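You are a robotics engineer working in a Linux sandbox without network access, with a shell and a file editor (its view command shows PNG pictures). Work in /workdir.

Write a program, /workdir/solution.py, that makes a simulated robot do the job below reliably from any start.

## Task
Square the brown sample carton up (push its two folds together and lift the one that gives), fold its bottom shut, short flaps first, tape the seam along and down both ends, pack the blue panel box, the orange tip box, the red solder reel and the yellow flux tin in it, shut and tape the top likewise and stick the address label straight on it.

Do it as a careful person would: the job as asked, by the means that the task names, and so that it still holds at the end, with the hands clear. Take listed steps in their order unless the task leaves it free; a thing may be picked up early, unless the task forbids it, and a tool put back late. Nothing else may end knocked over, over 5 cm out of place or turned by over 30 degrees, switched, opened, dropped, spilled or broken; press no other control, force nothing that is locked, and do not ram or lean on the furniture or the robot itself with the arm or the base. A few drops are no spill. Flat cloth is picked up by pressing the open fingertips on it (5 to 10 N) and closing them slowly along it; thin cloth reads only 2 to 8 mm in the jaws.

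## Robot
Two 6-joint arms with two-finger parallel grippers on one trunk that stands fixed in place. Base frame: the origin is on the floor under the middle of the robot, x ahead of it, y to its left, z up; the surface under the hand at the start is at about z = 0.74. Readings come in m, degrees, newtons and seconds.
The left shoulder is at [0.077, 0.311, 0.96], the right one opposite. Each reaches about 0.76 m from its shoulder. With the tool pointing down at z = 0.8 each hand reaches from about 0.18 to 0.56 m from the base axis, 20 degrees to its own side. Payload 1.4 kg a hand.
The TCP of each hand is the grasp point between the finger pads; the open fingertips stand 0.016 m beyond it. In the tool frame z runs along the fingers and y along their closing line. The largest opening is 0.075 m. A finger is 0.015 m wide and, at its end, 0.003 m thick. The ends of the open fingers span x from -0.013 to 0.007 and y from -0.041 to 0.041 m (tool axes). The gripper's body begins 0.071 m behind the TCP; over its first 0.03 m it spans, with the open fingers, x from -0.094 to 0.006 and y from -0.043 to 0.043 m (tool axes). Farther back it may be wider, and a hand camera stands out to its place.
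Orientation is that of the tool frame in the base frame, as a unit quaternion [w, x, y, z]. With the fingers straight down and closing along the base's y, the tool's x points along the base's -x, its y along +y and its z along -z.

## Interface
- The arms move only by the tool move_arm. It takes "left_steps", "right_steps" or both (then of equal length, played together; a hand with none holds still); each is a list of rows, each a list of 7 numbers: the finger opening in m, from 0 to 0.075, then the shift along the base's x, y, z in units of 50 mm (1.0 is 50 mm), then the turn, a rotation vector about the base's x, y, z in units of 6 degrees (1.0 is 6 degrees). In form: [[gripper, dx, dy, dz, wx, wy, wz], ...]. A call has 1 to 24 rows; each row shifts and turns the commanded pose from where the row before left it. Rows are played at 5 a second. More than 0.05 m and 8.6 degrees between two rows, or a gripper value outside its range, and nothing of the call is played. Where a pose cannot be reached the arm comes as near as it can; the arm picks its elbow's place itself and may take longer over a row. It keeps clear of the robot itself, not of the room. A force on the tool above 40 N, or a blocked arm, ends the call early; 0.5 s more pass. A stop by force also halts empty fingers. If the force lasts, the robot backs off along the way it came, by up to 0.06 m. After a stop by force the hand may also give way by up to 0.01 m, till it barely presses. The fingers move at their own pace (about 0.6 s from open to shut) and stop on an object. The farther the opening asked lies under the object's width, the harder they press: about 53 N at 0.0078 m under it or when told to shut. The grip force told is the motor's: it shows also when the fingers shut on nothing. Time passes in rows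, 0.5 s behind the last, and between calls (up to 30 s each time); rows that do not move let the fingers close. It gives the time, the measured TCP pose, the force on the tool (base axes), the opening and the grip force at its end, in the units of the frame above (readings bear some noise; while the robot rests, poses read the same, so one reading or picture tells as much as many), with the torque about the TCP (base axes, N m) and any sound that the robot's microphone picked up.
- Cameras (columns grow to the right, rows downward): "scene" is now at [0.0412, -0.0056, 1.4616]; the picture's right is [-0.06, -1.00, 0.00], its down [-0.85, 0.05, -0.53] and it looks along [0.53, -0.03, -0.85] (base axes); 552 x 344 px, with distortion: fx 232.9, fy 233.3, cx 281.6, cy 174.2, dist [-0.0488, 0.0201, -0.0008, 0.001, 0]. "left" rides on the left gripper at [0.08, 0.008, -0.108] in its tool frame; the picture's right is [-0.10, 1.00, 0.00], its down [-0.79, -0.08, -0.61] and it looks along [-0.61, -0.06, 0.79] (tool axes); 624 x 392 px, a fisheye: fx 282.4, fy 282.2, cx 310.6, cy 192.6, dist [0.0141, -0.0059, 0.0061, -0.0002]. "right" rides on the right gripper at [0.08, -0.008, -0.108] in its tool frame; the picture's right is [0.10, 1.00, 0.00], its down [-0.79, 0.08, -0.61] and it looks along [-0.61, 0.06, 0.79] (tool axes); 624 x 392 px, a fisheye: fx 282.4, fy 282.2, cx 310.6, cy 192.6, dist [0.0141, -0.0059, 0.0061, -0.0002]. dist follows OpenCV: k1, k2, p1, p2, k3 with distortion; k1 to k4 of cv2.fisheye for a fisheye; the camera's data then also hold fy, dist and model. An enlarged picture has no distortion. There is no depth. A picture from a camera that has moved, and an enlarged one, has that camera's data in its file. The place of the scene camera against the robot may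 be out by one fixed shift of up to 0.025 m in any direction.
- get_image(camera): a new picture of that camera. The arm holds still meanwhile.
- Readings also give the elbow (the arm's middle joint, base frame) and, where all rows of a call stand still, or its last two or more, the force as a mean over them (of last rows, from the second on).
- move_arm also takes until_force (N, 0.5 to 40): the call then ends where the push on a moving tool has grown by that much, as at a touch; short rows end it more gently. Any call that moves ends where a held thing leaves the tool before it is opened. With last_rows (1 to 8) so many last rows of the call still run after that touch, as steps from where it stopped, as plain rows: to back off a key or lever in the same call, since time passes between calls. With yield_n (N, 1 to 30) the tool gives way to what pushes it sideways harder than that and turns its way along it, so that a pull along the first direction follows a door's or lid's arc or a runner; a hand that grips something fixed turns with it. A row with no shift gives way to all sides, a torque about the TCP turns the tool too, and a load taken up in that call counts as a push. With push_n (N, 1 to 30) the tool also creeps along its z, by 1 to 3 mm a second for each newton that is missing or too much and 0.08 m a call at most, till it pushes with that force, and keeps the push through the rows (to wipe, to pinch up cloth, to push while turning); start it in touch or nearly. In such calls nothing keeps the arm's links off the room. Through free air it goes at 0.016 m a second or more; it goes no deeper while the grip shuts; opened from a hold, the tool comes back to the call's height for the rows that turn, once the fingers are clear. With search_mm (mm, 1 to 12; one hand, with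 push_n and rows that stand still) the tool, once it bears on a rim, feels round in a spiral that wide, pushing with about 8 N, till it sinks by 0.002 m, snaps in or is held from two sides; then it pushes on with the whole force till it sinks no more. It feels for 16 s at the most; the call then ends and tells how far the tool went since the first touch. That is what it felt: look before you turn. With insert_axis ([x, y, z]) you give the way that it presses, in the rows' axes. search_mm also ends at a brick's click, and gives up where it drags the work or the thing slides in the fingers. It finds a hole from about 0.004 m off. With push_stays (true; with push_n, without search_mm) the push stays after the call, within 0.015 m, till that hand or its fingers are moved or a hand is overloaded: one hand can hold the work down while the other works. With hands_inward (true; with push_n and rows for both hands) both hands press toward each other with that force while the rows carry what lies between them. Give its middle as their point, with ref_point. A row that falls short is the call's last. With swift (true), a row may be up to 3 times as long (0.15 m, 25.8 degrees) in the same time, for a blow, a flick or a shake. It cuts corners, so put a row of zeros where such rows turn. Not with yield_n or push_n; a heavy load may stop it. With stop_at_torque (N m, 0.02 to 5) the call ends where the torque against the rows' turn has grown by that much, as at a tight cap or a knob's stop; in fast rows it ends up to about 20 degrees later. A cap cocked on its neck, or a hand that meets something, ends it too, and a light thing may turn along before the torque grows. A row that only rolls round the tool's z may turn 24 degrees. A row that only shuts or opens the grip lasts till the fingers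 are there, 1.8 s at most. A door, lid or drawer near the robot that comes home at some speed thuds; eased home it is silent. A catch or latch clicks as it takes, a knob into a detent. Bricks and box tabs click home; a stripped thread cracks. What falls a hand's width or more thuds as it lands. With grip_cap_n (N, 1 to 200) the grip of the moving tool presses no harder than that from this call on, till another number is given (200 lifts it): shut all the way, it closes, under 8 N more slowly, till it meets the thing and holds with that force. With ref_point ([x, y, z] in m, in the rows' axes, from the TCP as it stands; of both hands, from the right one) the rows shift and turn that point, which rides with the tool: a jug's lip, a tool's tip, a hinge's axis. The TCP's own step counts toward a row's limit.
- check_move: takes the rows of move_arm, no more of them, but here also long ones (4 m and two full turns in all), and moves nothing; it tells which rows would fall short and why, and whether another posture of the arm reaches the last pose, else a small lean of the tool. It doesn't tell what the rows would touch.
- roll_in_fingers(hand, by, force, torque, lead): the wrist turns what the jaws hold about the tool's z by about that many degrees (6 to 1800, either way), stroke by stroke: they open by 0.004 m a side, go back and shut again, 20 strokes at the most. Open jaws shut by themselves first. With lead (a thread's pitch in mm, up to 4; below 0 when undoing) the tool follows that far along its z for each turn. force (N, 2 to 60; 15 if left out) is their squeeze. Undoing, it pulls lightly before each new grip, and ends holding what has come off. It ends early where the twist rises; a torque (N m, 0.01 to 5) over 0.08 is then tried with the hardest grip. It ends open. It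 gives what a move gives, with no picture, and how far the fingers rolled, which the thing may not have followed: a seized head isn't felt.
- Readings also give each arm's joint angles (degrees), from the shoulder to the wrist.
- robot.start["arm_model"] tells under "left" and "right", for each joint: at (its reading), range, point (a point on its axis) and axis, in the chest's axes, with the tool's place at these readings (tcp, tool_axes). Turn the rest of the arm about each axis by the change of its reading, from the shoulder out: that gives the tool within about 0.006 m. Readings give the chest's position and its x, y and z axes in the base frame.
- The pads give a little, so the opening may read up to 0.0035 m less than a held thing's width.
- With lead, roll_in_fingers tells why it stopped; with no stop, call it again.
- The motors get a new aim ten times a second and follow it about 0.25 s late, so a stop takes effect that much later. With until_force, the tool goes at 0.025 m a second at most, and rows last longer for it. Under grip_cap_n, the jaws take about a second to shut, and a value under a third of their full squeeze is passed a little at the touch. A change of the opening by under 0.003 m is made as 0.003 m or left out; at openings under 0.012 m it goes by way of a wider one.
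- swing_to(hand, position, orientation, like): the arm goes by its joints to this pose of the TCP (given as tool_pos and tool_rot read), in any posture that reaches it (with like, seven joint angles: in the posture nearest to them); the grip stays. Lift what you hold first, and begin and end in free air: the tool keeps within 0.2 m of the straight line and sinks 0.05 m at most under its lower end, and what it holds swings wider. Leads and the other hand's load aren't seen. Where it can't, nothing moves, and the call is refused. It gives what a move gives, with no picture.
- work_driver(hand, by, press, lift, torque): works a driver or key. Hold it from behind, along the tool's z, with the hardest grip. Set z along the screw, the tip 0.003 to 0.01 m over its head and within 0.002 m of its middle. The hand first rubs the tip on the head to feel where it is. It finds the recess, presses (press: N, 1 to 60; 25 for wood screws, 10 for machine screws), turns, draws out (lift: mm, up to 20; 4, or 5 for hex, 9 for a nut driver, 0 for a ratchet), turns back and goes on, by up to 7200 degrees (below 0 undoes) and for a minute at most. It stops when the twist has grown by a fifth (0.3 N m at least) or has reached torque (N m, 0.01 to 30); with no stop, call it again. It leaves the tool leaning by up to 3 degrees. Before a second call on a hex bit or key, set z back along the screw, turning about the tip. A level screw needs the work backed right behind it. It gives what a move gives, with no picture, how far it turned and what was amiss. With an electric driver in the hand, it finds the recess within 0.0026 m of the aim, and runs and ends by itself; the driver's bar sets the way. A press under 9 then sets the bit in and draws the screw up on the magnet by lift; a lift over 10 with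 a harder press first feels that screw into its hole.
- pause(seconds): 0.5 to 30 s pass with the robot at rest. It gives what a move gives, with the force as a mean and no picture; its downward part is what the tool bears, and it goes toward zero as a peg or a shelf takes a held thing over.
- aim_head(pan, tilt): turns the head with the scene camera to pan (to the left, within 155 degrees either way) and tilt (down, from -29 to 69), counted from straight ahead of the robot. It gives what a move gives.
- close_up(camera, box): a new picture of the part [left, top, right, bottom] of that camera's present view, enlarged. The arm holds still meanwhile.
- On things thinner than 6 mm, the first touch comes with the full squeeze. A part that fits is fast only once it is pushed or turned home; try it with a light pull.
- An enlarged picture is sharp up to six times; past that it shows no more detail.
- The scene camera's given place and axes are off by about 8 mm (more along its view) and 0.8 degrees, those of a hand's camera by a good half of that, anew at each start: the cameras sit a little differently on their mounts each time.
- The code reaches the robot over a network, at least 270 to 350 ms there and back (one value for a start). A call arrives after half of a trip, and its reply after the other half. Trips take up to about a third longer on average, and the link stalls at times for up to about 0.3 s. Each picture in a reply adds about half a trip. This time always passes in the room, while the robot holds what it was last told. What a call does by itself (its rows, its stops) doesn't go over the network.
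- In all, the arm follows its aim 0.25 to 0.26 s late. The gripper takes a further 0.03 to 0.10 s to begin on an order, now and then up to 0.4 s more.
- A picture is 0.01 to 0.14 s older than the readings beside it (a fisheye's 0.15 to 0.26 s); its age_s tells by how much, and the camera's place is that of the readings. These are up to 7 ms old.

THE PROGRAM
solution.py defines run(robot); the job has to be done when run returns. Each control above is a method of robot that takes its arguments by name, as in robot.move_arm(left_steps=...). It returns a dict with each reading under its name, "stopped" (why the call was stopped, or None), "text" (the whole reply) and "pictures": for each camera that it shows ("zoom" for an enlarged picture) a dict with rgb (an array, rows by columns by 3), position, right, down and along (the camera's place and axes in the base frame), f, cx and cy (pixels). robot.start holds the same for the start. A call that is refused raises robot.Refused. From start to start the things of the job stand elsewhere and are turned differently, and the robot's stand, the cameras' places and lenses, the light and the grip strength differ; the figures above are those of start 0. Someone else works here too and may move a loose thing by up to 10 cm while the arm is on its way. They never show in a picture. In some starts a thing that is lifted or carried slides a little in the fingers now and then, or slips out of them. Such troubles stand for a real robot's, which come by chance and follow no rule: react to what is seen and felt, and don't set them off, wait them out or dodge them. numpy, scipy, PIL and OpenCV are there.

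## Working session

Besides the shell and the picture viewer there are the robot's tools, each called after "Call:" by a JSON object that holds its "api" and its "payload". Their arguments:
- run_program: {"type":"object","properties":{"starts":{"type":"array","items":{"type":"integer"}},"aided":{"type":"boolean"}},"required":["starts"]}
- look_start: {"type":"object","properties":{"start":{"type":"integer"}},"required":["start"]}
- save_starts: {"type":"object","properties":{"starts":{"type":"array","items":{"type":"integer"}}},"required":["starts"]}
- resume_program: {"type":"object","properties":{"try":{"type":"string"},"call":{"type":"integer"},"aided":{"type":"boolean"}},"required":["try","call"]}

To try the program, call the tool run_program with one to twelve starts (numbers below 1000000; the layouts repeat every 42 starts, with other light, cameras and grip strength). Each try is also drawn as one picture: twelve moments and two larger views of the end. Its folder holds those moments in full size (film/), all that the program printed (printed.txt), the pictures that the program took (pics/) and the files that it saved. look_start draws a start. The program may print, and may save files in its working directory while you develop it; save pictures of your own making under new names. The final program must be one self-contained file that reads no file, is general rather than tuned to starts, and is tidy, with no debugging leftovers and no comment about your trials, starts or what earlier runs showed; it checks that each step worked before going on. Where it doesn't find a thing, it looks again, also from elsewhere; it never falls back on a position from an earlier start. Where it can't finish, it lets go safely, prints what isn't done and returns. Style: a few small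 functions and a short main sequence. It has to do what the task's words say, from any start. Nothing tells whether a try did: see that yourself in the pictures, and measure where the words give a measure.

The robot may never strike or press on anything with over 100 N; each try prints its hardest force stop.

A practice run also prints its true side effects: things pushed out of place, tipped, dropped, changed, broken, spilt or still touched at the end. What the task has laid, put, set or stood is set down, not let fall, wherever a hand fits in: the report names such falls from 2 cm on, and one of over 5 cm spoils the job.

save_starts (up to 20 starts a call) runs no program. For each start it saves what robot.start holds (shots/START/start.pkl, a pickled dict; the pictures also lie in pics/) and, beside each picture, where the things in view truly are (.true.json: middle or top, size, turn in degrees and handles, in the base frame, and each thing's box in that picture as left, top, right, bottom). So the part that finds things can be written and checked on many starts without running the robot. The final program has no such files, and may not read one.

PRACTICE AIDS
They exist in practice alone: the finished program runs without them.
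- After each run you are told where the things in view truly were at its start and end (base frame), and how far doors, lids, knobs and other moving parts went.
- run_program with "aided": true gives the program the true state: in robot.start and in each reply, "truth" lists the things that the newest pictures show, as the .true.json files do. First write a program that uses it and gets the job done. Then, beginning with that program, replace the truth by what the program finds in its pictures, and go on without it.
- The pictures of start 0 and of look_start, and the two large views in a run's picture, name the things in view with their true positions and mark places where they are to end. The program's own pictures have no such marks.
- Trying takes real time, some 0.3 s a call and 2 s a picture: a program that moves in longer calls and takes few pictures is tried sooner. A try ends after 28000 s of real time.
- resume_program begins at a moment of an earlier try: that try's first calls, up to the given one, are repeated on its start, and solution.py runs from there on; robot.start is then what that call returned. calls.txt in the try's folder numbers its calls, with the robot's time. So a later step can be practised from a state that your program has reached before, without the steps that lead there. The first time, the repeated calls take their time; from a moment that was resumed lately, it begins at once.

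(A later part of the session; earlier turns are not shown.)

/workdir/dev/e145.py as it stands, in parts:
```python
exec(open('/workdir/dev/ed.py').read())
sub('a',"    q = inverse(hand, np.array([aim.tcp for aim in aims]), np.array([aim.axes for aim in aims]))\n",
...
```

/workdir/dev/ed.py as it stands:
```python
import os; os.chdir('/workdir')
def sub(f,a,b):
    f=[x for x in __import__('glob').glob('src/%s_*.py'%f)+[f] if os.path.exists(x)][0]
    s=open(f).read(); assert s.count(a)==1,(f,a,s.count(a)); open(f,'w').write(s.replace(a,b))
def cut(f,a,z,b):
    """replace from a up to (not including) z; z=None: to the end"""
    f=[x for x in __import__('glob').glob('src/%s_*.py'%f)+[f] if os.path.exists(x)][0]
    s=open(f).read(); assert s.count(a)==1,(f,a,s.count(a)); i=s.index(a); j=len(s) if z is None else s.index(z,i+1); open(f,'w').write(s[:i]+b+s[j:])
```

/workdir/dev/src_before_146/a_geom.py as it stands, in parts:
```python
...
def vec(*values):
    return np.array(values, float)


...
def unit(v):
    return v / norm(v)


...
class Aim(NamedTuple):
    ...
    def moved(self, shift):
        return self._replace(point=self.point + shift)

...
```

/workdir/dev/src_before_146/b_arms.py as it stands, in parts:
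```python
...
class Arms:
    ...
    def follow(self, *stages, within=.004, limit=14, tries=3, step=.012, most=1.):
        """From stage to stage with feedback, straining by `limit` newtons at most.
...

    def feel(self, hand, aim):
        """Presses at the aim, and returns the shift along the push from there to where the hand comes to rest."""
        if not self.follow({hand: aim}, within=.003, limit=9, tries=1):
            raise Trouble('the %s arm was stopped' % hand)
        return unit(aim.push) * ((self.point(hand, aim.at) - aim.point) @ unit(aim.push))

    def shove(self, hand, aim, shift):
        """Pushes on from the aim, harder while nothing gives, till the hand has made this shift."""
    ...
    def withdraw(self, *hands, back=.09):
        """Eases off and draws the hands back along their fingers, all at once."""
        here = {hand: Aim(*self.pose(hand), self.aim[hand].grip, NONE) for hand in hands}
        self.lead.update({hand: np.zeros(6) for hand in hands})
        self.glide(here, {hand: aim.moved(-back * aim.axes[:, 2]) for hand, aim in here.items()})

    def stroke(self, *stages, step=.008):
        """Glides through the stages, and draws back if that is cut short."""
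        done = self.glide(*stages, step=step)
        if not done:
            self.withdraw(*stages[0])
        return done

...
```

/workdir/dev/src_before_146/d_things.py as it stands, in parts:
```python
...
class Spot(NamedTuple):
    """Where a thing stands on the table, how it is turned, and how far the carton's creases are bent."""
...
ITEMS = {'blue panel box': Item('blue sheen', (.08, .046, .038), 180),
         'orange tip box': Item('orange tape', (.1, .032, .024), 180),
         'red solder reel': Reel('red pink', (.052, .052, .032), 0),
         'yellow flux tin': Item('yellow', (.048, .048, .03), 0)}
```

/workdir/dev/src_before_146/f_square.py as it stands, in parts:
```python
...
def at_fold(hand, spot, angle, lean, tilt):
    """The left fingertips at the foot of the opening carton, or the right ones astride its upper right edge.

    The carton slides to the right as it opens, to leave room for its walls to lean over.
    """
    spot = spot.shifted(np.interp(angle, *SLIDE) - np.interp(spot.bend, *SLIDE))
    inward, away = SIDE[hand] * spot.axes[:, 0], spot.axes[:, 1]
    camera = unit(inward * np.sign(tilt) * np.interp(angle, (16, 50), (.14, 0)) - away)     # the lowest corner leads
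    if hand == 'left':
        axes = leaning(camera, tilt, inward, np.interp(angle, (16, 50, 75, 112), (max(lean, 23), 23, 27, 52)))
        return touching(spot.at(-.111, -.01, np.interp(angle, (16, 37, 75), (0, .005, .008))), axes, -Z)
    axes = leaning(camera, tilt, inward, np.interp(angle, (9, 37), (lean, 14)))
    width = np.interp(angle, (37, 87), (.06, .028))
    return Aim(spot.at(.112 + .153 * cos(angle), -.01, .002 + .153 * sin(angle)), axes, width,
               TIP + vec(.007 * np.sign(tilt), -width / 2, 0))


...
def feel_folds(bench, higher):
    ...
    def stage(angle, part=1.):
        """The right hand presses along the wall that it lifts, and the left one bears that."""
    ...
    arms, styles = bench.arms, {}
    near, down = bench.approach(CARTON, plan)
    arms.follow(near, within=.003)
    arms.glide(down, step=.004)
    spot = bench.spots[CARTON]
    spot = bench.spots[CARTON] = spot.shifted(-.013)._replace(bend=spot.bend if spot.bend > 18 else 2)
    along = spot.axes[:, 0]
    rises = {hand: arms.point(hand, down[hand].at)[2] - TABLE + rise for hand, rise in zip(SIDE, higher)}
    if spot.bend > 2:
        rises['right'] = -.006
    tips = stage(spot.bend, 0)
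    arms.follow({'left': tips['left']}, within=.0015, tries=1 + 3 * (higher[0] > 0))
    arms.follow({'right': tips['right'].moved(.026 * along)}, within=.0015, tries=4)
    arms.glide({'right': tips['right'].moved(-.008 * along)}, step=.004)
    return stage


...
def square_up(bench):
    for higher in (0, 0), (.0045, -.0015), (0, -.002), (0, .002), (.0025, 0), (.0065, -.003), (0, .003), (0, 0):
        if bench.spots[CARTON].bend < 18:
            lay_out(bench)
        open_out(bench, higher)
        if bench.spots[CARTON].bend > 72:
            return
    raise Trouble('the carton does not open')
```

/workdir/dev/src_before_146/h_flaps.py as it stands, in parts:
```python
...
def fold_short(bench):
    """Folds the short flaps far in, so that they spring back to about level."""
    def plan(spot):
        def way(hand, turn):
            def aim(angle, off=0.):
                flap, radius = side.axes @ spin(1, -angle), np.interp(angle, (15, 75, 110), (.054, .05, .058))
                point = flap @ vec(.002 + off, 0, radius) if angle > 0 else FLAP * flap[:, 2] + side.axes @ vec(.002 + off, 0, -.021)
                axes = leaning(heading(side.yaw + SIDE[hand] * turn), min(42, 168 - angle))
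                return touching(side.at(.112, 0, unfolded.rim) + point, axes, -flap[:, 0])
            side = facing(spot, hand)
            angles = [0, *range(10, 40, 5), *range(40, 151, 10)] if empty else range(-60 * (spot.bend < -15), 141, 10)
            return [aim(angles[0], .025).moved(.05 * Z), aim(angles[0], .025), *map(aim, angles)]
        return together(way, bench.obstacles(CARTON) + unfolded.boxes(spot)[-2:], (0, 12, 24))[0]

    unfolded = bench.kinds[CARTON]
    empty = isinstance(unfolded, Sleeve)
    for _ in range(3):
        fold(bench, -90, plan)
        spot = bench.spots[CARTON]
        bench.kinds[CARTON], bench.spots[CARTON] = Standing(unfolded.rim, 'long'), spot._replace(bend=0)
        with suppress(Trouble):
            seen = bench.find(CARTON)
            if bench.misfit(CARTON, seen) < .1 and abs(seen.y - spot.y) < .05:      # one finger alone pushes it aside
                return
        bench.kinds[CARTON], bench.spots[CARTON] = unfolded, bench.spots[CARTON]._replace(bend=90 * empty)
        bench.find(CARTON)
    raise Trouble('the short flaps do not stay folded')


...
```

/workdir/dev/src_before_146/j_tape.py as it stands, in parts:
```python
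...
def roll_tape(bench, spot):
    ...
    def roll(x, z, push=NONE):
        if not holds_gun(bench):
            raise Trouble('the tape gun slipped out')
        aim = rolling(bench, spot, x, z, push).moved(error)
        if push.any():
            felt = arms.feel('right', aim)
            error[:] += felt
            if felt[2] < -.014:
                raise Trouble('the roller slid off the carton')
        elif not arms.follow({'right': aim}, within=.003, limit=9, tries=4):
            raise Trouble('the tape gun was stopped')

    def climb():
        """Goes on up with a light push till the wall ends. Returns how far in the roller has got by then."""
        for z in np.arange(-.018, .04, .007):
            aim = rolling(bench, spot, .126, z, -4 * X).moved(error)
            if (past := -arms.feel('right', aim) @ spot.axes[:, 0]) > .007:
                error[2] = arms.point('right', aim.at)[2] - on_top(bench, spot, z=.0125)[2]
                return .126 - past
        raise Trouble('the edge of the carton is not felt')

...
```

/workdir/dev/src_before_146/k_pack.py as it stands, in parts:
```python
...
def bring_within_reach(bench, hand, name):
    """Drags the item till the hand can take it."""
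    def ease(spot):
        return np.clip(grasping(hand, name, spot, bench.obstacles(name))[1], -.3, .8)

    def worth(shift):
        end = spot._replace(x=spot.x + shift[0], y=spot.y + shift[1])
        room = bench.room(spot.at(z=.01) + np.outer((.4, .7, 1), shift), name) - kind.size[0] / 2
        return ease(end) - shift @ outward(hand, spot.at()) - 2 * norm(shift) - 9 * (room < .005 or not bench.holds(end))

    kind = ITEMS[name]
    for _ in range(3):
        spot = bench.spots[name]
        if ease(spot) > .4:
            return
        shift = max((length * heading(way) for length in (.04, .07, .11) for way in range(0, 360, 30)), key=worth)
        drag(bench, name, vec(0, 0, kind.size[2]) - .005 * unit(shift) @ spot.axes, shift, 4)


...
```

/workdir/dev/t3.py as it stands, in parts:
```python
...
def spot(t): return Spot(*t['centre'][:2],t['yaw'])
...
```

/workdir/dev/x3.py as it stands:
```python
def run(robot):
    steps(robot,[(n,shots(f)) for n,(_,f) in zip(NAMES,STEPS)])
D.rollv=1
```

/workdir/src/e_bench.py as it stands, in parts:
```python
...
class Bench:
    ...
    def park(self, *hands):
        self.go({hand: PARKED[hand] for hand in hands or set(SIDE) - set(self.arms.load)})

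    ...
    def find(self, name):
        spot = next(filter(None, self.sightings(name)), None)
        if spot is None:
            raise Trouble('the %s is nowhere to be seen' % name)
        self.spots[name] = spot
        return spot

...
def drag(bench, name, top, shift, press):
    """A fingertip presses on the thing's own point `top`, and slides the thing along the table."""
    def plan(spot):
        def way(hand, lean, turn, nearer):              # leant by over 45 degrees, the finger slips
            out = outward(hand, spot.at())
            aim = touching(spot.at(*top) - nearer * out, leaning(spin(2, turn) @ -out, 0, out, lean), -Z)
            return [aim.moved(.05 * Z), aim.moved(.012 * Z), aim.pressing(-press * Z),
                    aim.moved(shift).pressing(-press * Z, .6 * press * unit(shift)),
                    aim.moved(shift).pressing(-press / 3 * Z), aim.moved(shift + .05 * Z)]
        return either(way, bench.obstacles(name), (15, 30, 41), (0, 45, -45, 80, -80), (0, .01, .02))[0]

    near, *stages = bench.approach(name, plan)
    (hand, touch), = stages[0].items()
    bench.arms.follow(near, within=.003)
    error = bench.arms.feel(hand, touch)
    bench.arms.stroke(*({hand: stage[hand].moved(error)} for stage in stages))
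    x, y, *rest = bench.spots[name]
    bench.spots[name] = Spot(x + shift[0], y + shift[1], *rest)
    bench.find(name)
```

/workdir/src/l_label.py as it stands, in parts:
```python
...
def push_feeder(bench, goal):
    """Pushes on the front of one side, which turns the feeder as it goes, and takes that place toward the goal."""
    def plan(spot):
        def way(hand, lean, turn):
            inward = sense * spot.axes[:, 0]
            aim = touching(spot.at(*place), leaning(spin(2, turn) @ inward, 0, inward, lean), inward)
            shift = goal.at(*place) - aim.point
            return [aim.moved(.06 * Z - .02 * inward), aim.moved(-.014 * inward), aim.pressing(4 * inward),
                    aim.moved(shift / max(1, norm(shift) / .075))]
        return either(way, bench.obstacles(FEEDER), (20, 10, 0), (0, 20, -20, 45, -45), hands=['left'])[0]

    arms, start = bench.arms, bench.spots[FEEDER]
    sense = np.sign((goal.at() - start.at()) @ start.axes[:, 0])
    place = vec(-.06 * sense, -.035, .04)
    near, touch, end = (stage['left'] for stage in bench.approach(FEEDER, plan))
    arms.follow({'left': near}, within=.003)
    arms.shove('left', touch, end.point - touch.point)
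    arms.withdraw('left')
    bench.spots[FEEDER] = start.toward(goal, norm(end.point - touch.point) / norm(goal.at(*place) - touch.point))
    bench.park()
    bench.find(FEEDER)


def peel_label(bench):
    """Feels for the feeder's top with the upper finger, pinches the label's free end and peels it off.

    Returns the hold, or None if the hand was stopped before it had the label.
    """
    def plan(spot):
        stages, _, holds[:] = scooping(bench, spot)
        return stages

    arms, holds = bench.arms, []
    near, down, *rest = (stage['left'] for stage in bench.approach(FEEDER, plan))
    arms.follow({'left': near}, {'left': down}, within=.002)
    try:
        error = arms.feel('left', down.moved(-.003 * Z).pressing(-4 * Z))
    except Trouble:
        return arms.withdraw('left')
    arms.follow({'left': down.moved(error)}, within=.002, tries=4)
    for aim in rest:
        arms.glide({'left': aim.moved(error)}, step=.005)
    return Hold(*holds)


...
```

```bash
cd /workdir; python3 - <<'E'
exec(open('/workdir/dev/ed.py').read())
sub('b','''    def feel(self, hand, aim):''','''    def feel(self, hand, aim, step=.005):''')
sub('b','within=.003, limit=9, tries=1):','within=.003, limit=9, tries=1, step=step):')
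sub('j',"felt = arms.feel('right', aim)","felt = arms.feel('right', aim, .012)")
sub('j',"-arms.feel('right', aim) @","-arms.feel('right', aim, .012) @")
sub('e','''    bench.arms.follow(near, within=.003)
    error = bench.arms.feel(hand, touch)
    bench.arms.stroke(*({hand: stage[hand].moved(error)} for stage in stages))
    x, y, *rest = bench.spots[name]
    bench.spots[name] = Spot(x + shift[0], y + shift[1], *rest)
    bench.find(name)''','''    bench.arms.follow(near, within=.003, step=.006)
    try:
        error = bench.arms.feel(hand, touch)
        bench.arms.stroke(*({hand: stage[hand].moved(error)} for stage in stages))
    except Trouble:
        bench.arms.withdraw(hand)
    x, y, *rest = bench.spots[name]
    bench.spots[name] = Spot(x + shift[0], y + shift[1], *rest)
    if name in ITEMS:                                   # they are small enough to hide behind the fingers
        bench.park()
    bench.find(name)''')
sub('k','''        drag(bench, name, vec(0, 0, kind.size[2]) - .005 * unit(shift) @ spot.axes, shift, 4)''',
'''        drag(bench, name, kind.size[2] * Z - .012 * unit(shift) @ spot.axes, shift, 4)      # pressed ahead, it tips''')
sub('l',"    arms.follow({'left': near}, {'left': down}, within=.002)\n","    arms.follow({'left': near}, {'left': down}, within=.002, limit=8, step=.004)\n")
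sub('l',"    arms.shove('left', touch, end.point - touch.point)\n","    with suppress(Trouble):\n        arms.shove('left', touch, end.point - touch.point)\n")
sub('f','np.interp(angle, (16, 37, 75), (0, .005, .008))','np.interp(angle, (16, 37, 75, 100), (0, .005, .009, .014))')
sub('f','''    if spot.bend > 2:
        rises['right'] = -.006
''','''    if spot.bend > 2:                                   # set higher, the left finger would ride up the wall
        rises = {'left': rises['left'] - higher[0], 'right': -.006}
''')
sub('f','''    for higher in (0, 0), (.0045, -.0015), (0, -.002), (0, .002), (.0025, 0), (.0065, -.003), (0, .003), (0, 0):
''','''    for higher in 2 * [(0, 0), (.0045, -.0015), (0, .002), (0, -.002), (.0025, 0), (.0065, -.003), (0, .0035)]:
''')
E
sed -n '140,200p' src/d_things.py; sed -n '135,200p' src/c_see.py; for r in 132 140 145; do for d in runs/${r}_start*; do echo -n "$(basename $d): "; sed -n '/== aside/,/== square/p' $d/log.txt | grep -c "rw=" | tr '\n' ' '; grep "== aside\|== square" $d/log.txt | awk '{printf "%s ",$4}'; echo; done; done | awk '{print $1,$4-$3}' | tr '\n' ' '
```

```text
    def boxes(self, spot):
        short, long = spot.shifted(turn=spot.bend), spot
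        return [Box(spot.at(z=.123) + s * apart * across.axes[:, 0], vec(half, .002, .123), wall.axes)
                for wall, half, across, apart in ((short, WIDTH / 2, long, .112), (long, LENGTH / 2, short, .0765))
                for s in (1, -1)]

    def looks(self, spot):
        return [(self.colour, [box.corners() for box in self.boxes(spot)])]


class Standing(NamedTuple):
    """The squared carton, x along its seam; bend is how far the pair of flaps being worked on is folded in."""
    rim: float              # the height of the upper creases
    pair: str
    colour, size, period, bends = 'card tape', (.3, .2, .24), 180, (-60, 0, 50, 95)

    def boxes(self, spot):
        short, long = (spot.bend, 0) if self.pair == 'short' else (90, spot.bend)
        flaps = []
        for turn, half, across, angle in ((0, .112, .072, short), (180, .112, .072, short),
                                          (90, .0765, .11, long), (270, .0765, .11, long)):
            axes = spin(2, spot.yaw + turn) @ spin(1, -angle)
            flaps.append(Box(spot.shifted(turn=turn).at(half, 0, self.rim) + axes[:, 2] * FLAP / 2,
                             vec(.002, across, FLAP / 2), axes))
        return [spot.block(LENGTH, WIDTH, self.rim), *flaps]

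    def looks(self, spot):
        return [(self.colour, [box.corners() for box in self.boxes(spot)])]


def leaning_board(spot, *half):
    """A slab that leans back from the spot, toward its +x, as the instruction board does."""
    axes = spot.axes @ spin(1, 22)
    return Box(spot.at() + axes @ vec(half[0], 0, half[2]), vec(*half), axes)


def board_looks(place):
    spot = Spot(*place)
    return [('white grey card tape', [leaning_board(spot, 0, .21, .045).corners()]),
            ('table', [spot.box((-.05, .1), (-.28, .28), (0, 0)).corners()])]


ITEMS = {'blue panel box': Item('blue sheen', (.08, .046, .038), 180),
         'orange tip box': Item('orange tape', (.1, .032, .024), 180),
         'red solder reel': Reel('red pink', (.052, .052, .032), 0),
         'yellow flux tin': Item('yellow', (.048, .048, .03), 0)}

        guesses = sorted((vec(*guess) for guess in guesses), key=score)[-4:]
        rough, _ = max((climb(guess, (4, 2)) for guess in guesses), key=lambda found: found[1])
        values, self.cover = climb(rough, (1, .5, .25))
        return values

    def fingertip(self, tcp, axes, reach):
        """The pixel of the shut fingers' tip, within `reach` of where it should be, and how well the wedge fits."""
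        tip = tcp + axes @ TIP
        pixel = self.project(tip)
        scale = self.matrix[0, 0] / ((tip - self.origin) @ self.axes[:, 2])
        half, room = int(.022 * scale), int(reach * scale)
        edge = 2 * (half + room)
        column, row = np.clip(np.round(pixel), 0, np.array(self.colour.shape[::-1])).astype(int) + edge
        wedge = np.pad(self.draw([tcp + FINGERS @ axes.T]), edge)[row - half:row + half + 1, column - half:column + half + 1]
        ring = cv2.dilate(wedge, np.ones((half // 2 * 2 + 1,) * 2)) - wedge
        template = (wedge / max(wedge.sum(), 1) - ring / max(ring.sum(), 1)).astype(np.float32)
        dark = np.pad(self.has('dark').astype(np.float32), edge, constant_values=.5)
        half += room
        match = cv2.matchTemplate(dark[row - half:row + half + 1, column - half:column + half + 1], template, cv2.TM_CCORR)
        _, quality, _, place = cv2.minMaxLoc(match)
        return pixel + place - room, quality


def camera_fix(sightings):
    """The scene camera's shift and turn that put the fingertips, each a (view, tcp, axes), where they are seen."""
    fix = np.zeros(6)
    for reach in (.055, .015):
        found = [(view, tcp + axes @ TIP, *view.fingertip(tcp, axes, reach)) for view, tcp, axes in sightings]
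        found = [entry for entry in found if entry[3] > .6]

        def misses(fix):
            for view, *_ in sightings:
                view.correct(fix)
            return np.array([(view.project(tip) - pixel) / view.matrix[0, 0] * norm(tip - view.origin)
                             for view, tip, pixel, _ in found]).ravel()

        prior = vec(.02, .02, .02, .012, .012, .012)
        fix = least_squares(lambda fix: np.r_[misses(fix) / .003, fix / prior], fix, loss='soft_l1', x_scale=prior).x
        agreeing = (np.linalg.norm(misses(fix).reshape(-1, 2), axis=1) < .01).sum()
    return fix, agreeing
132_start10: 47 132_start12: 140 132_start13: 52 132_start14: 96 132_start15: 55 132_start16: 40 132_start17: 46 132_start18: 132 132_start19: 69 132_start2: 53 132_start6: 47 132_start7: 132 140_start12: 130 140_start16: 41 140_start19: 68 140_start2: 121 140_start42: 49 140_start43: 46 140_start45: 47 140_start46: 138 140_start47: 129 140_start50: 47 140_start51: 48 140_start53: 48 145_start20: 49 145_start21: 133 145_start22: 41 145_start23: 45 145_start24: 48 145_start25: -145 145_start26: 35 145_start27: 46 145_start28: 47 145_start29: 47 145_start30: 55 145_start31: 47 
```

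```bash
cd /workdir; python3 - <<'E'
exec(open('/workdir/dev/ed.py').read())
sub('f','[(0, 0), (.0045, -.0015), (0, .002), (0, -.002),','[(0, 0), (0, .002), (.0045, -.0015), (0, -.002),')
E
dev/mk dev/dbg.py dev/x3.py
```

```text
04:55:13
```

Call:
{"api": "run_program", "payload": {"starts": [32,33,34,35,36,37,38,39,40,41,62,67], "aided": true}}

```text
start 32: the program ran to its end; ended at 2163 s after 1119 calls; force stops 0; side effects: none; picture: runs/147_start32/film.png
truly, at the start (base frame, m): blue panel box middle [0.342, 0.421, 0.759], turned 67.0 degrees; brown sample carton inside top [0.268, 0.05, 0.818], turned -90.0 degrees; orange tip box middle [0.497, -0.138, 0.752], turned 21.0 degrees; red solder reel middle [0.506, 0.181, 0.756], turned -1.0 degrees; yellow flux tin middle [0.402, -0.475, 0.755], turned 3.0 degrees; address label middle [0.248, 0.285, 0.815], turned -90.0 degrees; label feeder middle [0.281, 0.285, 0.777], turned -90.0 degrees; brown sample carton left wall middle [0.31, 0.085, 0.748], turned to 2.0 degrees (shut 90.0, open 0.0); red tape gun middle [0.319, -0.306, 0.769], turned 10.0 degrees; brown sample carton left bottom flap middle [0.228, 0.085, 0.748], turned to 0.0 degrees (shut 90.0, open 0.0); brown sample carton left top flap middle [0.392, 0.085, 0.748], turned to 0.0 degrees (shut 90.0, open 0.0); brown sample carton front bottom flap middle [0.224, 0.05, 0.742], turned to 0.0 degrees (shut 90.0, open 0.0); brown sample carton front top flap middle [0.396, 0.05, 0.742], turned to 0.0 degrees (shut 90.0, open 0.0); brown sample carton back wall middle [0.31, -0.1, 0.751], turned to 178.0 degrees (shut 90.0, open 0.0); brown sample carton back bottom flap middle [0.224, -0.1, 0.751], turned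 to 0.0 degrees (shut 90.0, open 0.0); brown sample carton back top flap middle [0.396, -0.1, 0.751], turned to 0.0 degrees (shut 90.0, open 0.0)
truly, at the end (base frame, m): brown sample carton middle [0.437, 0.039, 0.79], turned -40.0 degrees; blue panel box middle [0.358, -0.043, 0.765], turned 149.0 degrees; brown sample carton inside top [0.388, -0.02, 0.748], turned -40.0 degrees; orange tip box middle [0.433, -0.016, 0.759], turned -43.0 degrees; red solder reel middle [0.356, 0.047, 0.763], turned 151.0 degrees; yellow flux tin middle [0.416, -0.082, 0.762], turned 12.0 degrees; address label middle [0.375, -0.05, 0.84], turned -130.0 degrees; label feeder middle [0.253, 0.268, 0.777], turned -77.0 degrees; red tape gun middle [0.329, -0.309, 0.769], turned 11.0 degrees; brown sample carton back wall middle [0.338, -0.078, 0.79], turned to 90.2 degrees (shut 90.0, open 0.0); brown sample carton back top flap middle [0.363, -0.049, 0.838], turned to 90.1 degrees (shut 90.0, open 0.0); brown sample carton left wall middle [0.302, 0.053, 0.79], turned to 89.8 degrees (shut 90.0, open 0.0); brown sample carton right top flap middle [0.444, -0.068, 0.834], turned to 89.8 degrees (shut 90.0, open 0.0); brown sample carton left top flap middle [0.331, 0.028, 0.834], turned to 89.8 degrees (shut 90.0, open 0.0); brown sample carton right wall middle [0.473, -0.092, 0.79], turned to 89.9 degrees (shut 90.0, open 0.0)
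truly, parts that move: brown sample carton left wall turns from 90 (shut) to 0 (open) degrees: 2 at the start, 2 to 135 on the way, 89.8 at the end; brown sample carton left bottom flap turns from 90 (shut) to 0 (open) degrees: 0 at the start, 0 to 151.2 on the way, 89.7 at the end; brown sample carton left top flap turns from 90 (shut) to 0 (open) degrees: 0 at the start, -76.2 to 135.2 on the way, 89.8 at the end; brown sample carton front bottom flap turns from 90 (shut) to 0 (open) degrees: 0 at the start, 0 to 90.4 on the way, 90 at the end; brown sample carton front top flap turns from 90 (shut) to 0 (open) degrees: 0 at the start, -0.3 to 90.3 on the way, 90 at the end; brown sample carton back wall turns from 90 (shut) to 0 (open) degrees: 178 at the start, 45 to 178 on the way, 90.2 at the end; brown sample carton back bottom flap turns from 90 (shut) to 0 (open) degrees: 0 at the start, -4.6 to 90.3 on the way, 90 at the end; brown sample carton back top flap turns from 90 (shut) to 0 (open) degrees: 0 at the start, -1.5 to 90.3 on the way, 90.1 at the end

start 33: the program ran to its end; ended at 2030 s after 1041 calls; force stops 0; side effects: none; picture: runs/147_start33/film.png
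truly, at the start (base frame, m): blue panel box middle [0.6, 0.472, 0.759], turned -127.0 degrees; brown sample carton inside top [0.399, 0.144, 0.818], turned -116.0 degrees; orange tip box middle [0.555, -0.451, 0.752], turned 15.0 degrees; red solder reel middle [0.483, 0.402, 0.756], turned 51.0 degrees; yellow flux tin middle [0.294, -0.434, 0.755], turned -79.0 degrees; address label middle [0.26, 0.372, 0.815], turned -100.0 degrees; brown sample carton left bottom flap middle [0.378, 0.193, 0.748], turned to 0.0 degrees (shut 90.0, open 0.0); brown sample carton front bottom flap middle [0.359, 0.163, 0.742], turned to 0.0 degrees (shut 90.0, open 0.0); label feeder middle [0.292, 0.366, 0.777], turned -100.0 degrees; brown sample carton left wall middle [0.452, 0.157, 0.748], turned to 2.0 degrees (shut 90.0, open 0.0); brown sample carton back bottom flap middle [0.294, 0.028, 0.751], turned to 0.0 degrees (shut 90.0, open 0.0); red tape gun middle [0.369, -0.256, 0.769], turned 10.0 degrees; brown sample carton left top flap middle [0.526, 0.122, 0.748], turned to 0.0 degrees (shut 90.0, open 0.0); brown sample carton back wall middle [0.372, -0.01, 0.751], turned to 178.0 degrees (shut 90.0, open 0.0); brown sample carton front top flap middle [0.515, 0.088, 0.742], turned to 0.0 degrees (shut 90.0, open 0.0); brown sample carton right bottom flap middle [0.282, -0.006, 0.744], turned to -0.0 degrees (shut 90.0, open 0.0)
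truly, at the end (base frame, m): brown sample carton middle [0.441, 0.041, 0.79], turned -42.0 degrees; blue panel box middle [0.365, -0.036, 0.764], turned -44.0 degrees; brown sample carton inside top [0.39, -0.016, 0.748], turned -42.0 degrees; orange tip box middle [0.443, -0.023, 0.759], turned -43.0 degrees; red solder reel middle [0.355, 0.051, 0.763], turned 174.0 degrees; yellow flux tin middle [0.419, -0.083, 0.762], turned -66.0 degrees; address label middle [0.372, -0.044, 0.841], turned -131.0 degrees; label feeder middle [0.273, 0.381, 0.777], turned -109.0 degrees; red tape gun middle [0.367, -0.257, 0.769], turned 10.0 degrees; brown sample carton back wall middle [0.339, -0.073, 0.79], turned to 90.2 degrees (shut 90.0, open 0.0); brown sample carton left wall middle [0.307, 0.059, 0.79], turned to 89.8 degrees (shut 90.0, open 0.0); brown sample carton back top flap middle [0.364, -0.045, 0.839], turned to 88.9 degrees (shut 90.0, open 0.0); brown sample carton left top flap middle [0.335, 0.033, 0.834], turned to 89.7 degrees (shut 90.0, open 0.0); brown sample carton right top flap middle [0.445, -0.065, 0.834], turned to 89.7 degrees (shut 90.0, open 0.0); brown sample carton right wall middle [0.473, -0.091, 0.79], turned to 89.8 degrees (shut 90.0, open 0.0)
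truly, parts that move: brown sample carton left bottom flap turns from 90 (shut) to 0 (open) degrees: 0 at the start, 0 to 159.9 on the way, 89.7 at the end; brown sample carton front bottom flap turns from 90 (shut) to 0 (open) degrees: 0 at the start, 0 to 90.4 on the way, 90 at the end; brown sample carton left wall turns from 90 (shut) to 0 (open) degrees: 2 at the start, 2 to 135 on the way, 89.8 at the end; brown sample carton back bottom flap turns from 90 (shut) to 0 (open) degrees: 0 at the start, -3.1 to 90.4 on the way, 90 at the end; brown sample carton left top flap turns from 90 (shut) to 0 (open) degrees: 0 at the start, -77.1 to 134.8 on the way, 89.7 at the end; brown sample carton back wall turns from 90 (shut) to 0 (open) degrees: 178 at the start, 45 to 178 on the way, 90.2 at the end; brown sample carton front top flap turns from 90 (shut) to 0 (open) degrees: 0 at the start, -0.2 to 90.3 on the way, 89.9 at the end; brown sample carton right bottom flap turns from 90 (shut) to 0 (open) degrees: -0 at the start, -0 to 140.8 on the way, 89.7 at the end

start 34: the program ran to its end; ended at 2028 s after 1008 calls; force stops 0; side effects: none; picture: runs/147_start34/film.png
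truly, at the start (base frame, m): brown sample carton middle [0.38, 0.081, 0.742], turned -73.0 degrees; blue panel box middle [0.566, 0.244, 0.759], turned 3.0 degrees; brown sample carton inside top [0.34, 0.069, 0.818], turned -73.0 degrees; orange tip box middle [0.49, -0.448, 0.752], turned 160.0 degrees; red solder reel middle [0.447, 0.5, 0.756], turned -70.0 degrees; yellow flux tin middle [0.359, -0.397, 0.755], turned 9.0 degrees; address label middle [0.32, 0.32, 0.815], turned -104.0 degrees; label feeder middle [0.352, 0.312, 0.777], turned -104.0 degrees; brown sample carton left wall middle [0.37, 0.115, 0.748], turned to 2.0 degrees (shut 90.0, open 0.0); brown sample carton left bottom flap middle [0.291, 0.091, 0.748], turned to 0.0 degrees (shut 90.0, open 0.0); brown sample carton left top flap middle [0.449, 0.139, 0.748], turned to 0.0 degrees (shut 90.0, open 0.0); red tape gun middle [0.369, -0.256, 0.769], turned 10.0 degrees; brown sample carton front bottom flap middle [0.298, 0.056, 0.742], turned to 0.0 degrees (shut 90.0, open 0.0); brown sample carton front top flap middle [0.463, 0.106, 0.742], turned to 0.0 degrees (shut 90.0, open 0.0); brown sample carton back wall middle [0.424, -0.062, 0.751], turned to 178.0 degrees (shut 90.0, open 0.0); brown sample carton right bottom flap middle [0.355, -0.12, 0.744], turned to -0.0 degrees (shut 90.0, open 0.0)
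truly, at the end (base frame, m): brown sample carton middle [0.438, 0.035, 0.79], turned -42.0 degrees; blue panel box middle [0.348, -0.041, 0.765], turned 141.0 degrees; brown sample carton inside top [0.387, -0.022, 0.748], turned -42.0 degrees; orange tip box middle [0.441, -0.033, 0.759], turned 131.0 degrees; red solder reel middle [0.356, 0.046, 0.763], turned 35.0 degrees; yellow flux tin middle [0.403, -0.079, 0.762], turned -67.0 degrees; address label middle [0.365, -0.047, 0.841], turned -132.0 degrees; label feeder middle [0.352, 0.312, 0.777], turned -104.0 degrees; red tape gun middle [0.363, -0.249, 0.769], turned 9.0 degrees; brown sample carton back wall middle [0.335, -0.079, 0.79], turned to 90.1 degrees (shut 90.0, open 0.0); brown sample carton back top flap middle [0.361, -0.051, 0.838], turned to 89.5 degrees (shut 90.0, open 0.0); brown sample carton right top flap middle [0.441, -0.071, 0.834], turned to 89.7 degrees (shut 90.0, open 0.0); brown sample carton left wall middle [0.304, 0.053, 0.79], turned to 89.9 degrees (shut 90.0, open 0.0); brown sample carton right wall middle [0.469, -0.097, 0.79], turned to 89.9 degrees (shut 90.0, open 0.0); brown sample carton left top flap middle [0.332, 0.027, 0.834], turned to 89.7 degrees (shut 90.0, open 0.0); brown sample carton back bottom flap middle [0.361, -0.051, 0.742], turned to 90.0 degrees (shut 90.0, open 0.0)
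truly, parts that move: brown sample carton left wall turns from 90 (shut) to 0 (open) degrees: 2 at the start, 2 to 135 on the way, 89.9 at the end; brown sample carton left bottom flap turns from 90 (shut) to 0 (open) degrees: 0 at the start, 0 to 143.9 on the way, 89.7 at the end; brown sample carton left top flap turns from 90 (shut) to 0 (open) degrees: 0 at the start, -75.5 to 129.2 on the way, 89.7 at the end; brown sample carton front bottom flap turns from 90 (shut) to 0 (open) degrees: 0 at the start, 0 to 90.3 on the way, 90 at the end; brown sample carton front top flap turns from 90 (shut) to 0 (open) degrees: 0 at the start, -0.9 to 90.3 on the way, 89.9 at the end; brown sample carton back wall turns from 90 (shut) to 0 (open) degrees: 178 at the start, 45 to 178 on the way, 90.1 at the end; brown sample carton right bottom flap turns from 90 (shut) to 0 (open) degrees: -0 at the start, -0 to 154.3 on the way, 89.7 at the end; brown sample carton back bottom flap turns from 90 (shut) to 0 (open) degrees: 0 at the start, -5.4 to 90.3 on the way, 90 at the end
Taping once more, as the tape gun slipped out.

start 35: the program ran to its end; ended at 2047 s after 1015 calls; force stops 0; side effects: none; picture: runs/147_start35/film.png
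truly, at the start (base frame, m): brown sample carton middle [0.398, -0.015, 0.742], turned 5.0 degrees; blue panel box middle [0.715, 0.242, 0.759], turned 140.0 degrees; brown sample carton inside top [0.401, -0.057, 0.818], turned 5.0 degrees; orange tip box middle [0.444, -0.555, 0.752], turned 155.0 degrees; red solder reel middle [0.599, 0.217, 0.756], turned 157.0 degrees; yellow flux tin middle [0.391, -0.188, 0.755], turned 7.0 degrees; address label middle [0.339, 0.244, 0.815], turned -92.0 degrees; brown sample carton left bottom flap middle [0.369, -0.101, 0.748], turned to 0.0 degrees (shut 90.0, open 0.0); brown sample carton front bottom flap middle [0.405, -0.102, 0.742], turned to 0.0 degrees (shut 90.0, open 0.0); red tape gun middle [0.419, -0.356, 0.769], turned 10.0 degrees; brown sample carton left wall middle [0.363, -0.018, 0.748], turned to 2.0 degrees (shut 90.0, open 0.0); label feeder middle [0.372, 0.243, 0.777], turned -92.0 degrees; brown sample carton back bottom flap middle [0.554, -0.089, 0.751], turned to 0.0 degrees (shut 90.0, open 0.0); brown sample carton left top flap middle [0.356, 0.064, 0.748], turned to 0.0 degrees (shut 90.0, open 0.0); brown sample carton front top flap middle [0.39, 0.071, 0.742], turned to 0.0 degrees (shut 90.0, open 0.0); brown sample carton back wall middle [0.547, -0.003, 0.751], turned to 178.0 degrees (shut 90.0, open 0.0)
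truly, at the end (base frame, m): brown sample carton middle [0.44, 0.029, 0.79], turned -44.0 degrees; blue panel box middle [0.368, -0.055, 0.765], turned -33.0 degrees; brown sample carton inside top [0.386, -0.026, 0.748], turned -44.0 degrees; orange tip box middle [0.444, -0.032, 0.759], turned 129.0 degrees; red solder reel middle [0.369, 0.034, 0.763], turned -36.0 degrees; address label middle [0.373, -0.055, 0.841], turned -135.0 degrees; label feeder middle [0.372, 0.243, 0.777], turned -92.0 degrees; red tape gun middle [0.418, -0.357, 0.769], turned 8.0 degrees; brown sample carton back wall middle [0.333, -0.082, 0.79], turned to 90.2 degrees (shut 90.0, open 0.0); brown sample carton back top flap middle [0.36, -0.054, 0.838], turned to 89.5 degrees (shut 90.0, open 0.0); brown sample carton left wall middle [0.306, 0.051, 0.79], turned to 89.8 degrees (shut 90.0, open 0.0); brown sample carton right top flap middle [0.439, -0.078, 0.834], turned to 89.7 degrees (shut 90.0, open 0.0); brown sample carton left top flap middle [0.333, 0.025, 0.834], turned to 89.7 degrees (shut 90.0, open 0.0); brown sample carton right wall middle [0.467, -0.104, 0.79], turned to 89.8 degrees (shut 90.0, open 0.0); brown sample carton back bottom flap middle [0.36, -0.054, 0.742], turned to 90.0 degrees (shut 90.0, open 0.0)
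truly, parts that move: brown sample carton left bottom flap turns from 90 (shut) to 0 (open) degrees: 0 at the start, 0 to 151.5 on the way, 89.7 at the end; brown sample carton front bottom flap turns from 90 (shut) to 0 (open) degrees: 0 at the start, 0 to 90.4 on the way, 90 at the end; brown sample carton left wall turns from 90 (shut) to 0 (open) degrees: 2 at the start, 2 to 135 on the way, 89.8 at the end; brown sample carton back bottom flap turns from 90 (shut) to 0 (open) degrees: 0 at the start, -5.7 to 90.4 on the way, 90 at the end; brown sample carton left top flap turns from 90 (shut) to 0 (open) degrees: 0 at the start, -33.2 to 135.2 on the way, 89.7 at the end; brown sample carton front top flap turns from 90 (shut) to 0 (open) degrees: 0 at the start, -0.8 to 90.3 on the way, 88.5 at the end; brown sample carton back wall turns from 90 (shut) to 0 (open) degrees: 178 at the start, 45 to 178 on the way, 90.2 at the end; brown sample carton back top flap turns from 90 (shut) to 0 (open) degrees: 0 at the start, -1.2 to 90.3 on the way, 89.5 at the end

start 36: the program ran to its end; ended at 2165 s after 1117 calls; force stops 0; side effects: none; picture: runs/147_start36/film.png
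truly, at the start (base frame, m): blue panel box middle [0.485, 0.104, 0.759], turned 162.0 degrees; brown sample carton inside top [0.268, 0.05, 0.818], turned -90.0 degrees; orange tip box middle [0.361, -0.47, 0.752], turned 89.0 degrees; red solder reel middle [0.484, 0.337, 0.756], turned -166.0 degrees; yellow flux tin middle [0.299, -0.457, 0.755], turned 143.0 degrees; address label middle [0.248, 0.285, 0.815], turned -90.0 degrees; brown sample carton left wall middle [0.31, 0.085, 0.748], turned to 2.0 degrees (shut 90.0, open 0.0); brown sample carton left bottom flap middle [0.228, 0.085, 0.748], turned to 0.0 degrees (shut 90.0, open 0.0); brown sample carton left top flap middle [0.392, 0.085, 0.748], turned to 0.0 degrees (shut 90.0, open 0.0); brown sample carton front bottom flap middle [0.224, 0.05, 0.742], turned to 0.0 degrees (shut 90.0, open 0.0); brown sample carton front top flap middle [0.396, 0.05, 0.742], turned to 0.0 degrees (shut 90.0, open 0.0); label feeder middle [0.281, 0.285, 0.777], turned -90.0 degrees; red tape gun middle [0.319, -0.306, 0.769], turned 10.0 degrees; brown sample carton back wall middle [0.31, -0.1, 0.751], turned to 178.0 degrees (shut 90.0, open 0.0); brown sample carton back bottom flap middle [0.224, -0.1, 0.751], turned to 0.0 degrees (shut 90.0, open 0.0); brown sample carton back top flap middle [0.396, -0.1, 0.751], turned to 0.0 degrees (shut 90.0, open 0.0)
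truly, at the end (base frame, m): brown sample carton middle [0.436, 0.038, 0.79], turned -41.0 degrees; blue panel box middle [0.355, -0.032, 0.765], turned -46.0 degrees; brown sample carton inside top [0.385, -0.019, 0.748], turned -41.0 degrees; orange tip box middle [0.436, -0.02, 0.759], turned 138.0 degrees; red solder reel middle [0.346, 0.053, 0.763], turned -10.0 degrees; yellow flux tin middle [0.409, -0.073, 0.762], turned 83.0 degrees; address label middle [0.369, -0.05, 0.841], turned -132.0 degrees; label feeder middle [0.257, 0.32, 0.777], turned -115.0 degrees; brown sample carton left wall middle [0.301, 0.054, 0.79], turned to 89.4 degrees (shut 90.0, open 0.0); brown sample carton left top flap middle [0.33, 0.029, 0.834], turned to 89.6 degrees (shut 90.0, open 0.0); red tape gun middle [0.475, -0.544, 0.769], turned 42.0 degrees; brown sample carton left bottom flap middle [0.33, 0.029, 0.745], turned to 89.7 degrees (shut 90.0, open 0.0); brown sample carton back wall middle [0.335, -0.078, 0.79], turned to 90.6 degrees (shut 90.0, open 0.0); brown sample carton back top flap middle [0.36, -0.049, 0.839], turned to 89.3 degrees (shut 90.0, open 0.0); brown sample carton front top flap middle [0.41, 0.01, 0.84], turned to 87.5 degrees (shut 90.0, open 0.0); brown sample carton right top flap middle [0.44, -0.069, 0.834], turned to 89.7 degrees (shut 90.0, open 0.0)
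truly, parts that move: brown sample carton left wall turns from 90 (shut) to 0 (open) degrees: 2 at the start, 2 to 135 on the way, 89.4 at the end; brown sample carton left bottom flap turns from 90 (shut) to 0 (open) degrees: 0 at the start, -0.1 to 139.3 on the way, 89.7 at the end; brown sample carton left top flap turns from 90 (shut) to 0 (open) degrees: 0 at the start, -78 to 129.3 on the way, 89.6 at the end; brown sample carton front bottom flap turns from 90 (shut) to 0 (open) degrees: 0 at the start, 0 to 90.3 on the way, 90 at the end; brown sample carton front top flap turns from 90 (shut) to 0 (open) degrees: 0 at the start, -0.9 to 90.3 on the way, 87.5 at the end; brown sample carton back wall turns from 90 (shut) to 0 (open) degrees: 178 at the start, 45 to 178 on the way, 90.6 at the end; brown sample carton back bottom flap turns from 90 (shut) to 0 (open) degrees: 0 at the start, -5 to 90.4 on the way, 90 at the end; brown sample carton back top flap turns from 90 (shut) to 0 (open) degrees: 0 at the start, -5.3 to 90.3 on the way, 89.3 at the end

start 37: the program ran to its end; ended at 1850 s after 948 calls; force stops 0; side effects: none; picture: runs/147_start37/film.png
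truly, at the start (base frame, m): blue panel box middle [0.571, 0.0, 0.759], turned 74.0 degrees; brown sample carton inside top [0.368, 0.079, 0.818], turned -101.0 degrees; orange tip box middle [0.6, -0.143, 0.752], turned -111.0 degrees; red solder reel middle [0.62, 0.321, 0.756], turned 78.0 degrees; yellow flux tin middle [0.393, -0.495, 0.755], turned -57.0 degrees; address label middle [0.3, 0.318, 0.815], turned -105.0 degrees; brown sample carton left bottom flap middle [0.336, 0.122, 0.748], turned to 0.0 degrees (shut 90.0, open 0.0); label feeder middle [0.332, 0.31, 0.777], turned -105.0 degrees; brown sample carton left wall middle [0.416, 0.105, 0.748], turned to 2.0 degrees (shut 90.0, open 0.0); brown sample carton front bottom flap middle [0.325, 0.088, 0.742], turned to 0.0 degrees (shut 90.0, open 0.0); brown sample carton left top flap middle [0.497, 0.089, 0.748], turned to 0.0 degrees (shut 90.0, open 0.0); brown sample carton front top flap middle [0.494, 0.054, 0.742], turned to 0.0 degrees (shut 90.0, open 0.0); red tape gun middle [0.369, -0.306, 0.769], turned 10.0 degrees; brown sample carton back bottom flap middle [0.295, -0.059, 0.751], turned to 0.0 degrees (shut 90.0, open 0.0); brown sample carton back wall middle [0.38, -0.076, 0.751], turned to 178.0 degrees (shut 90.0, open 0.0); brown sample carton right bottom flap middle [0.292, -0.094, 0.744], turned to -0.0 degrees (shut 90.0, open 0.0)
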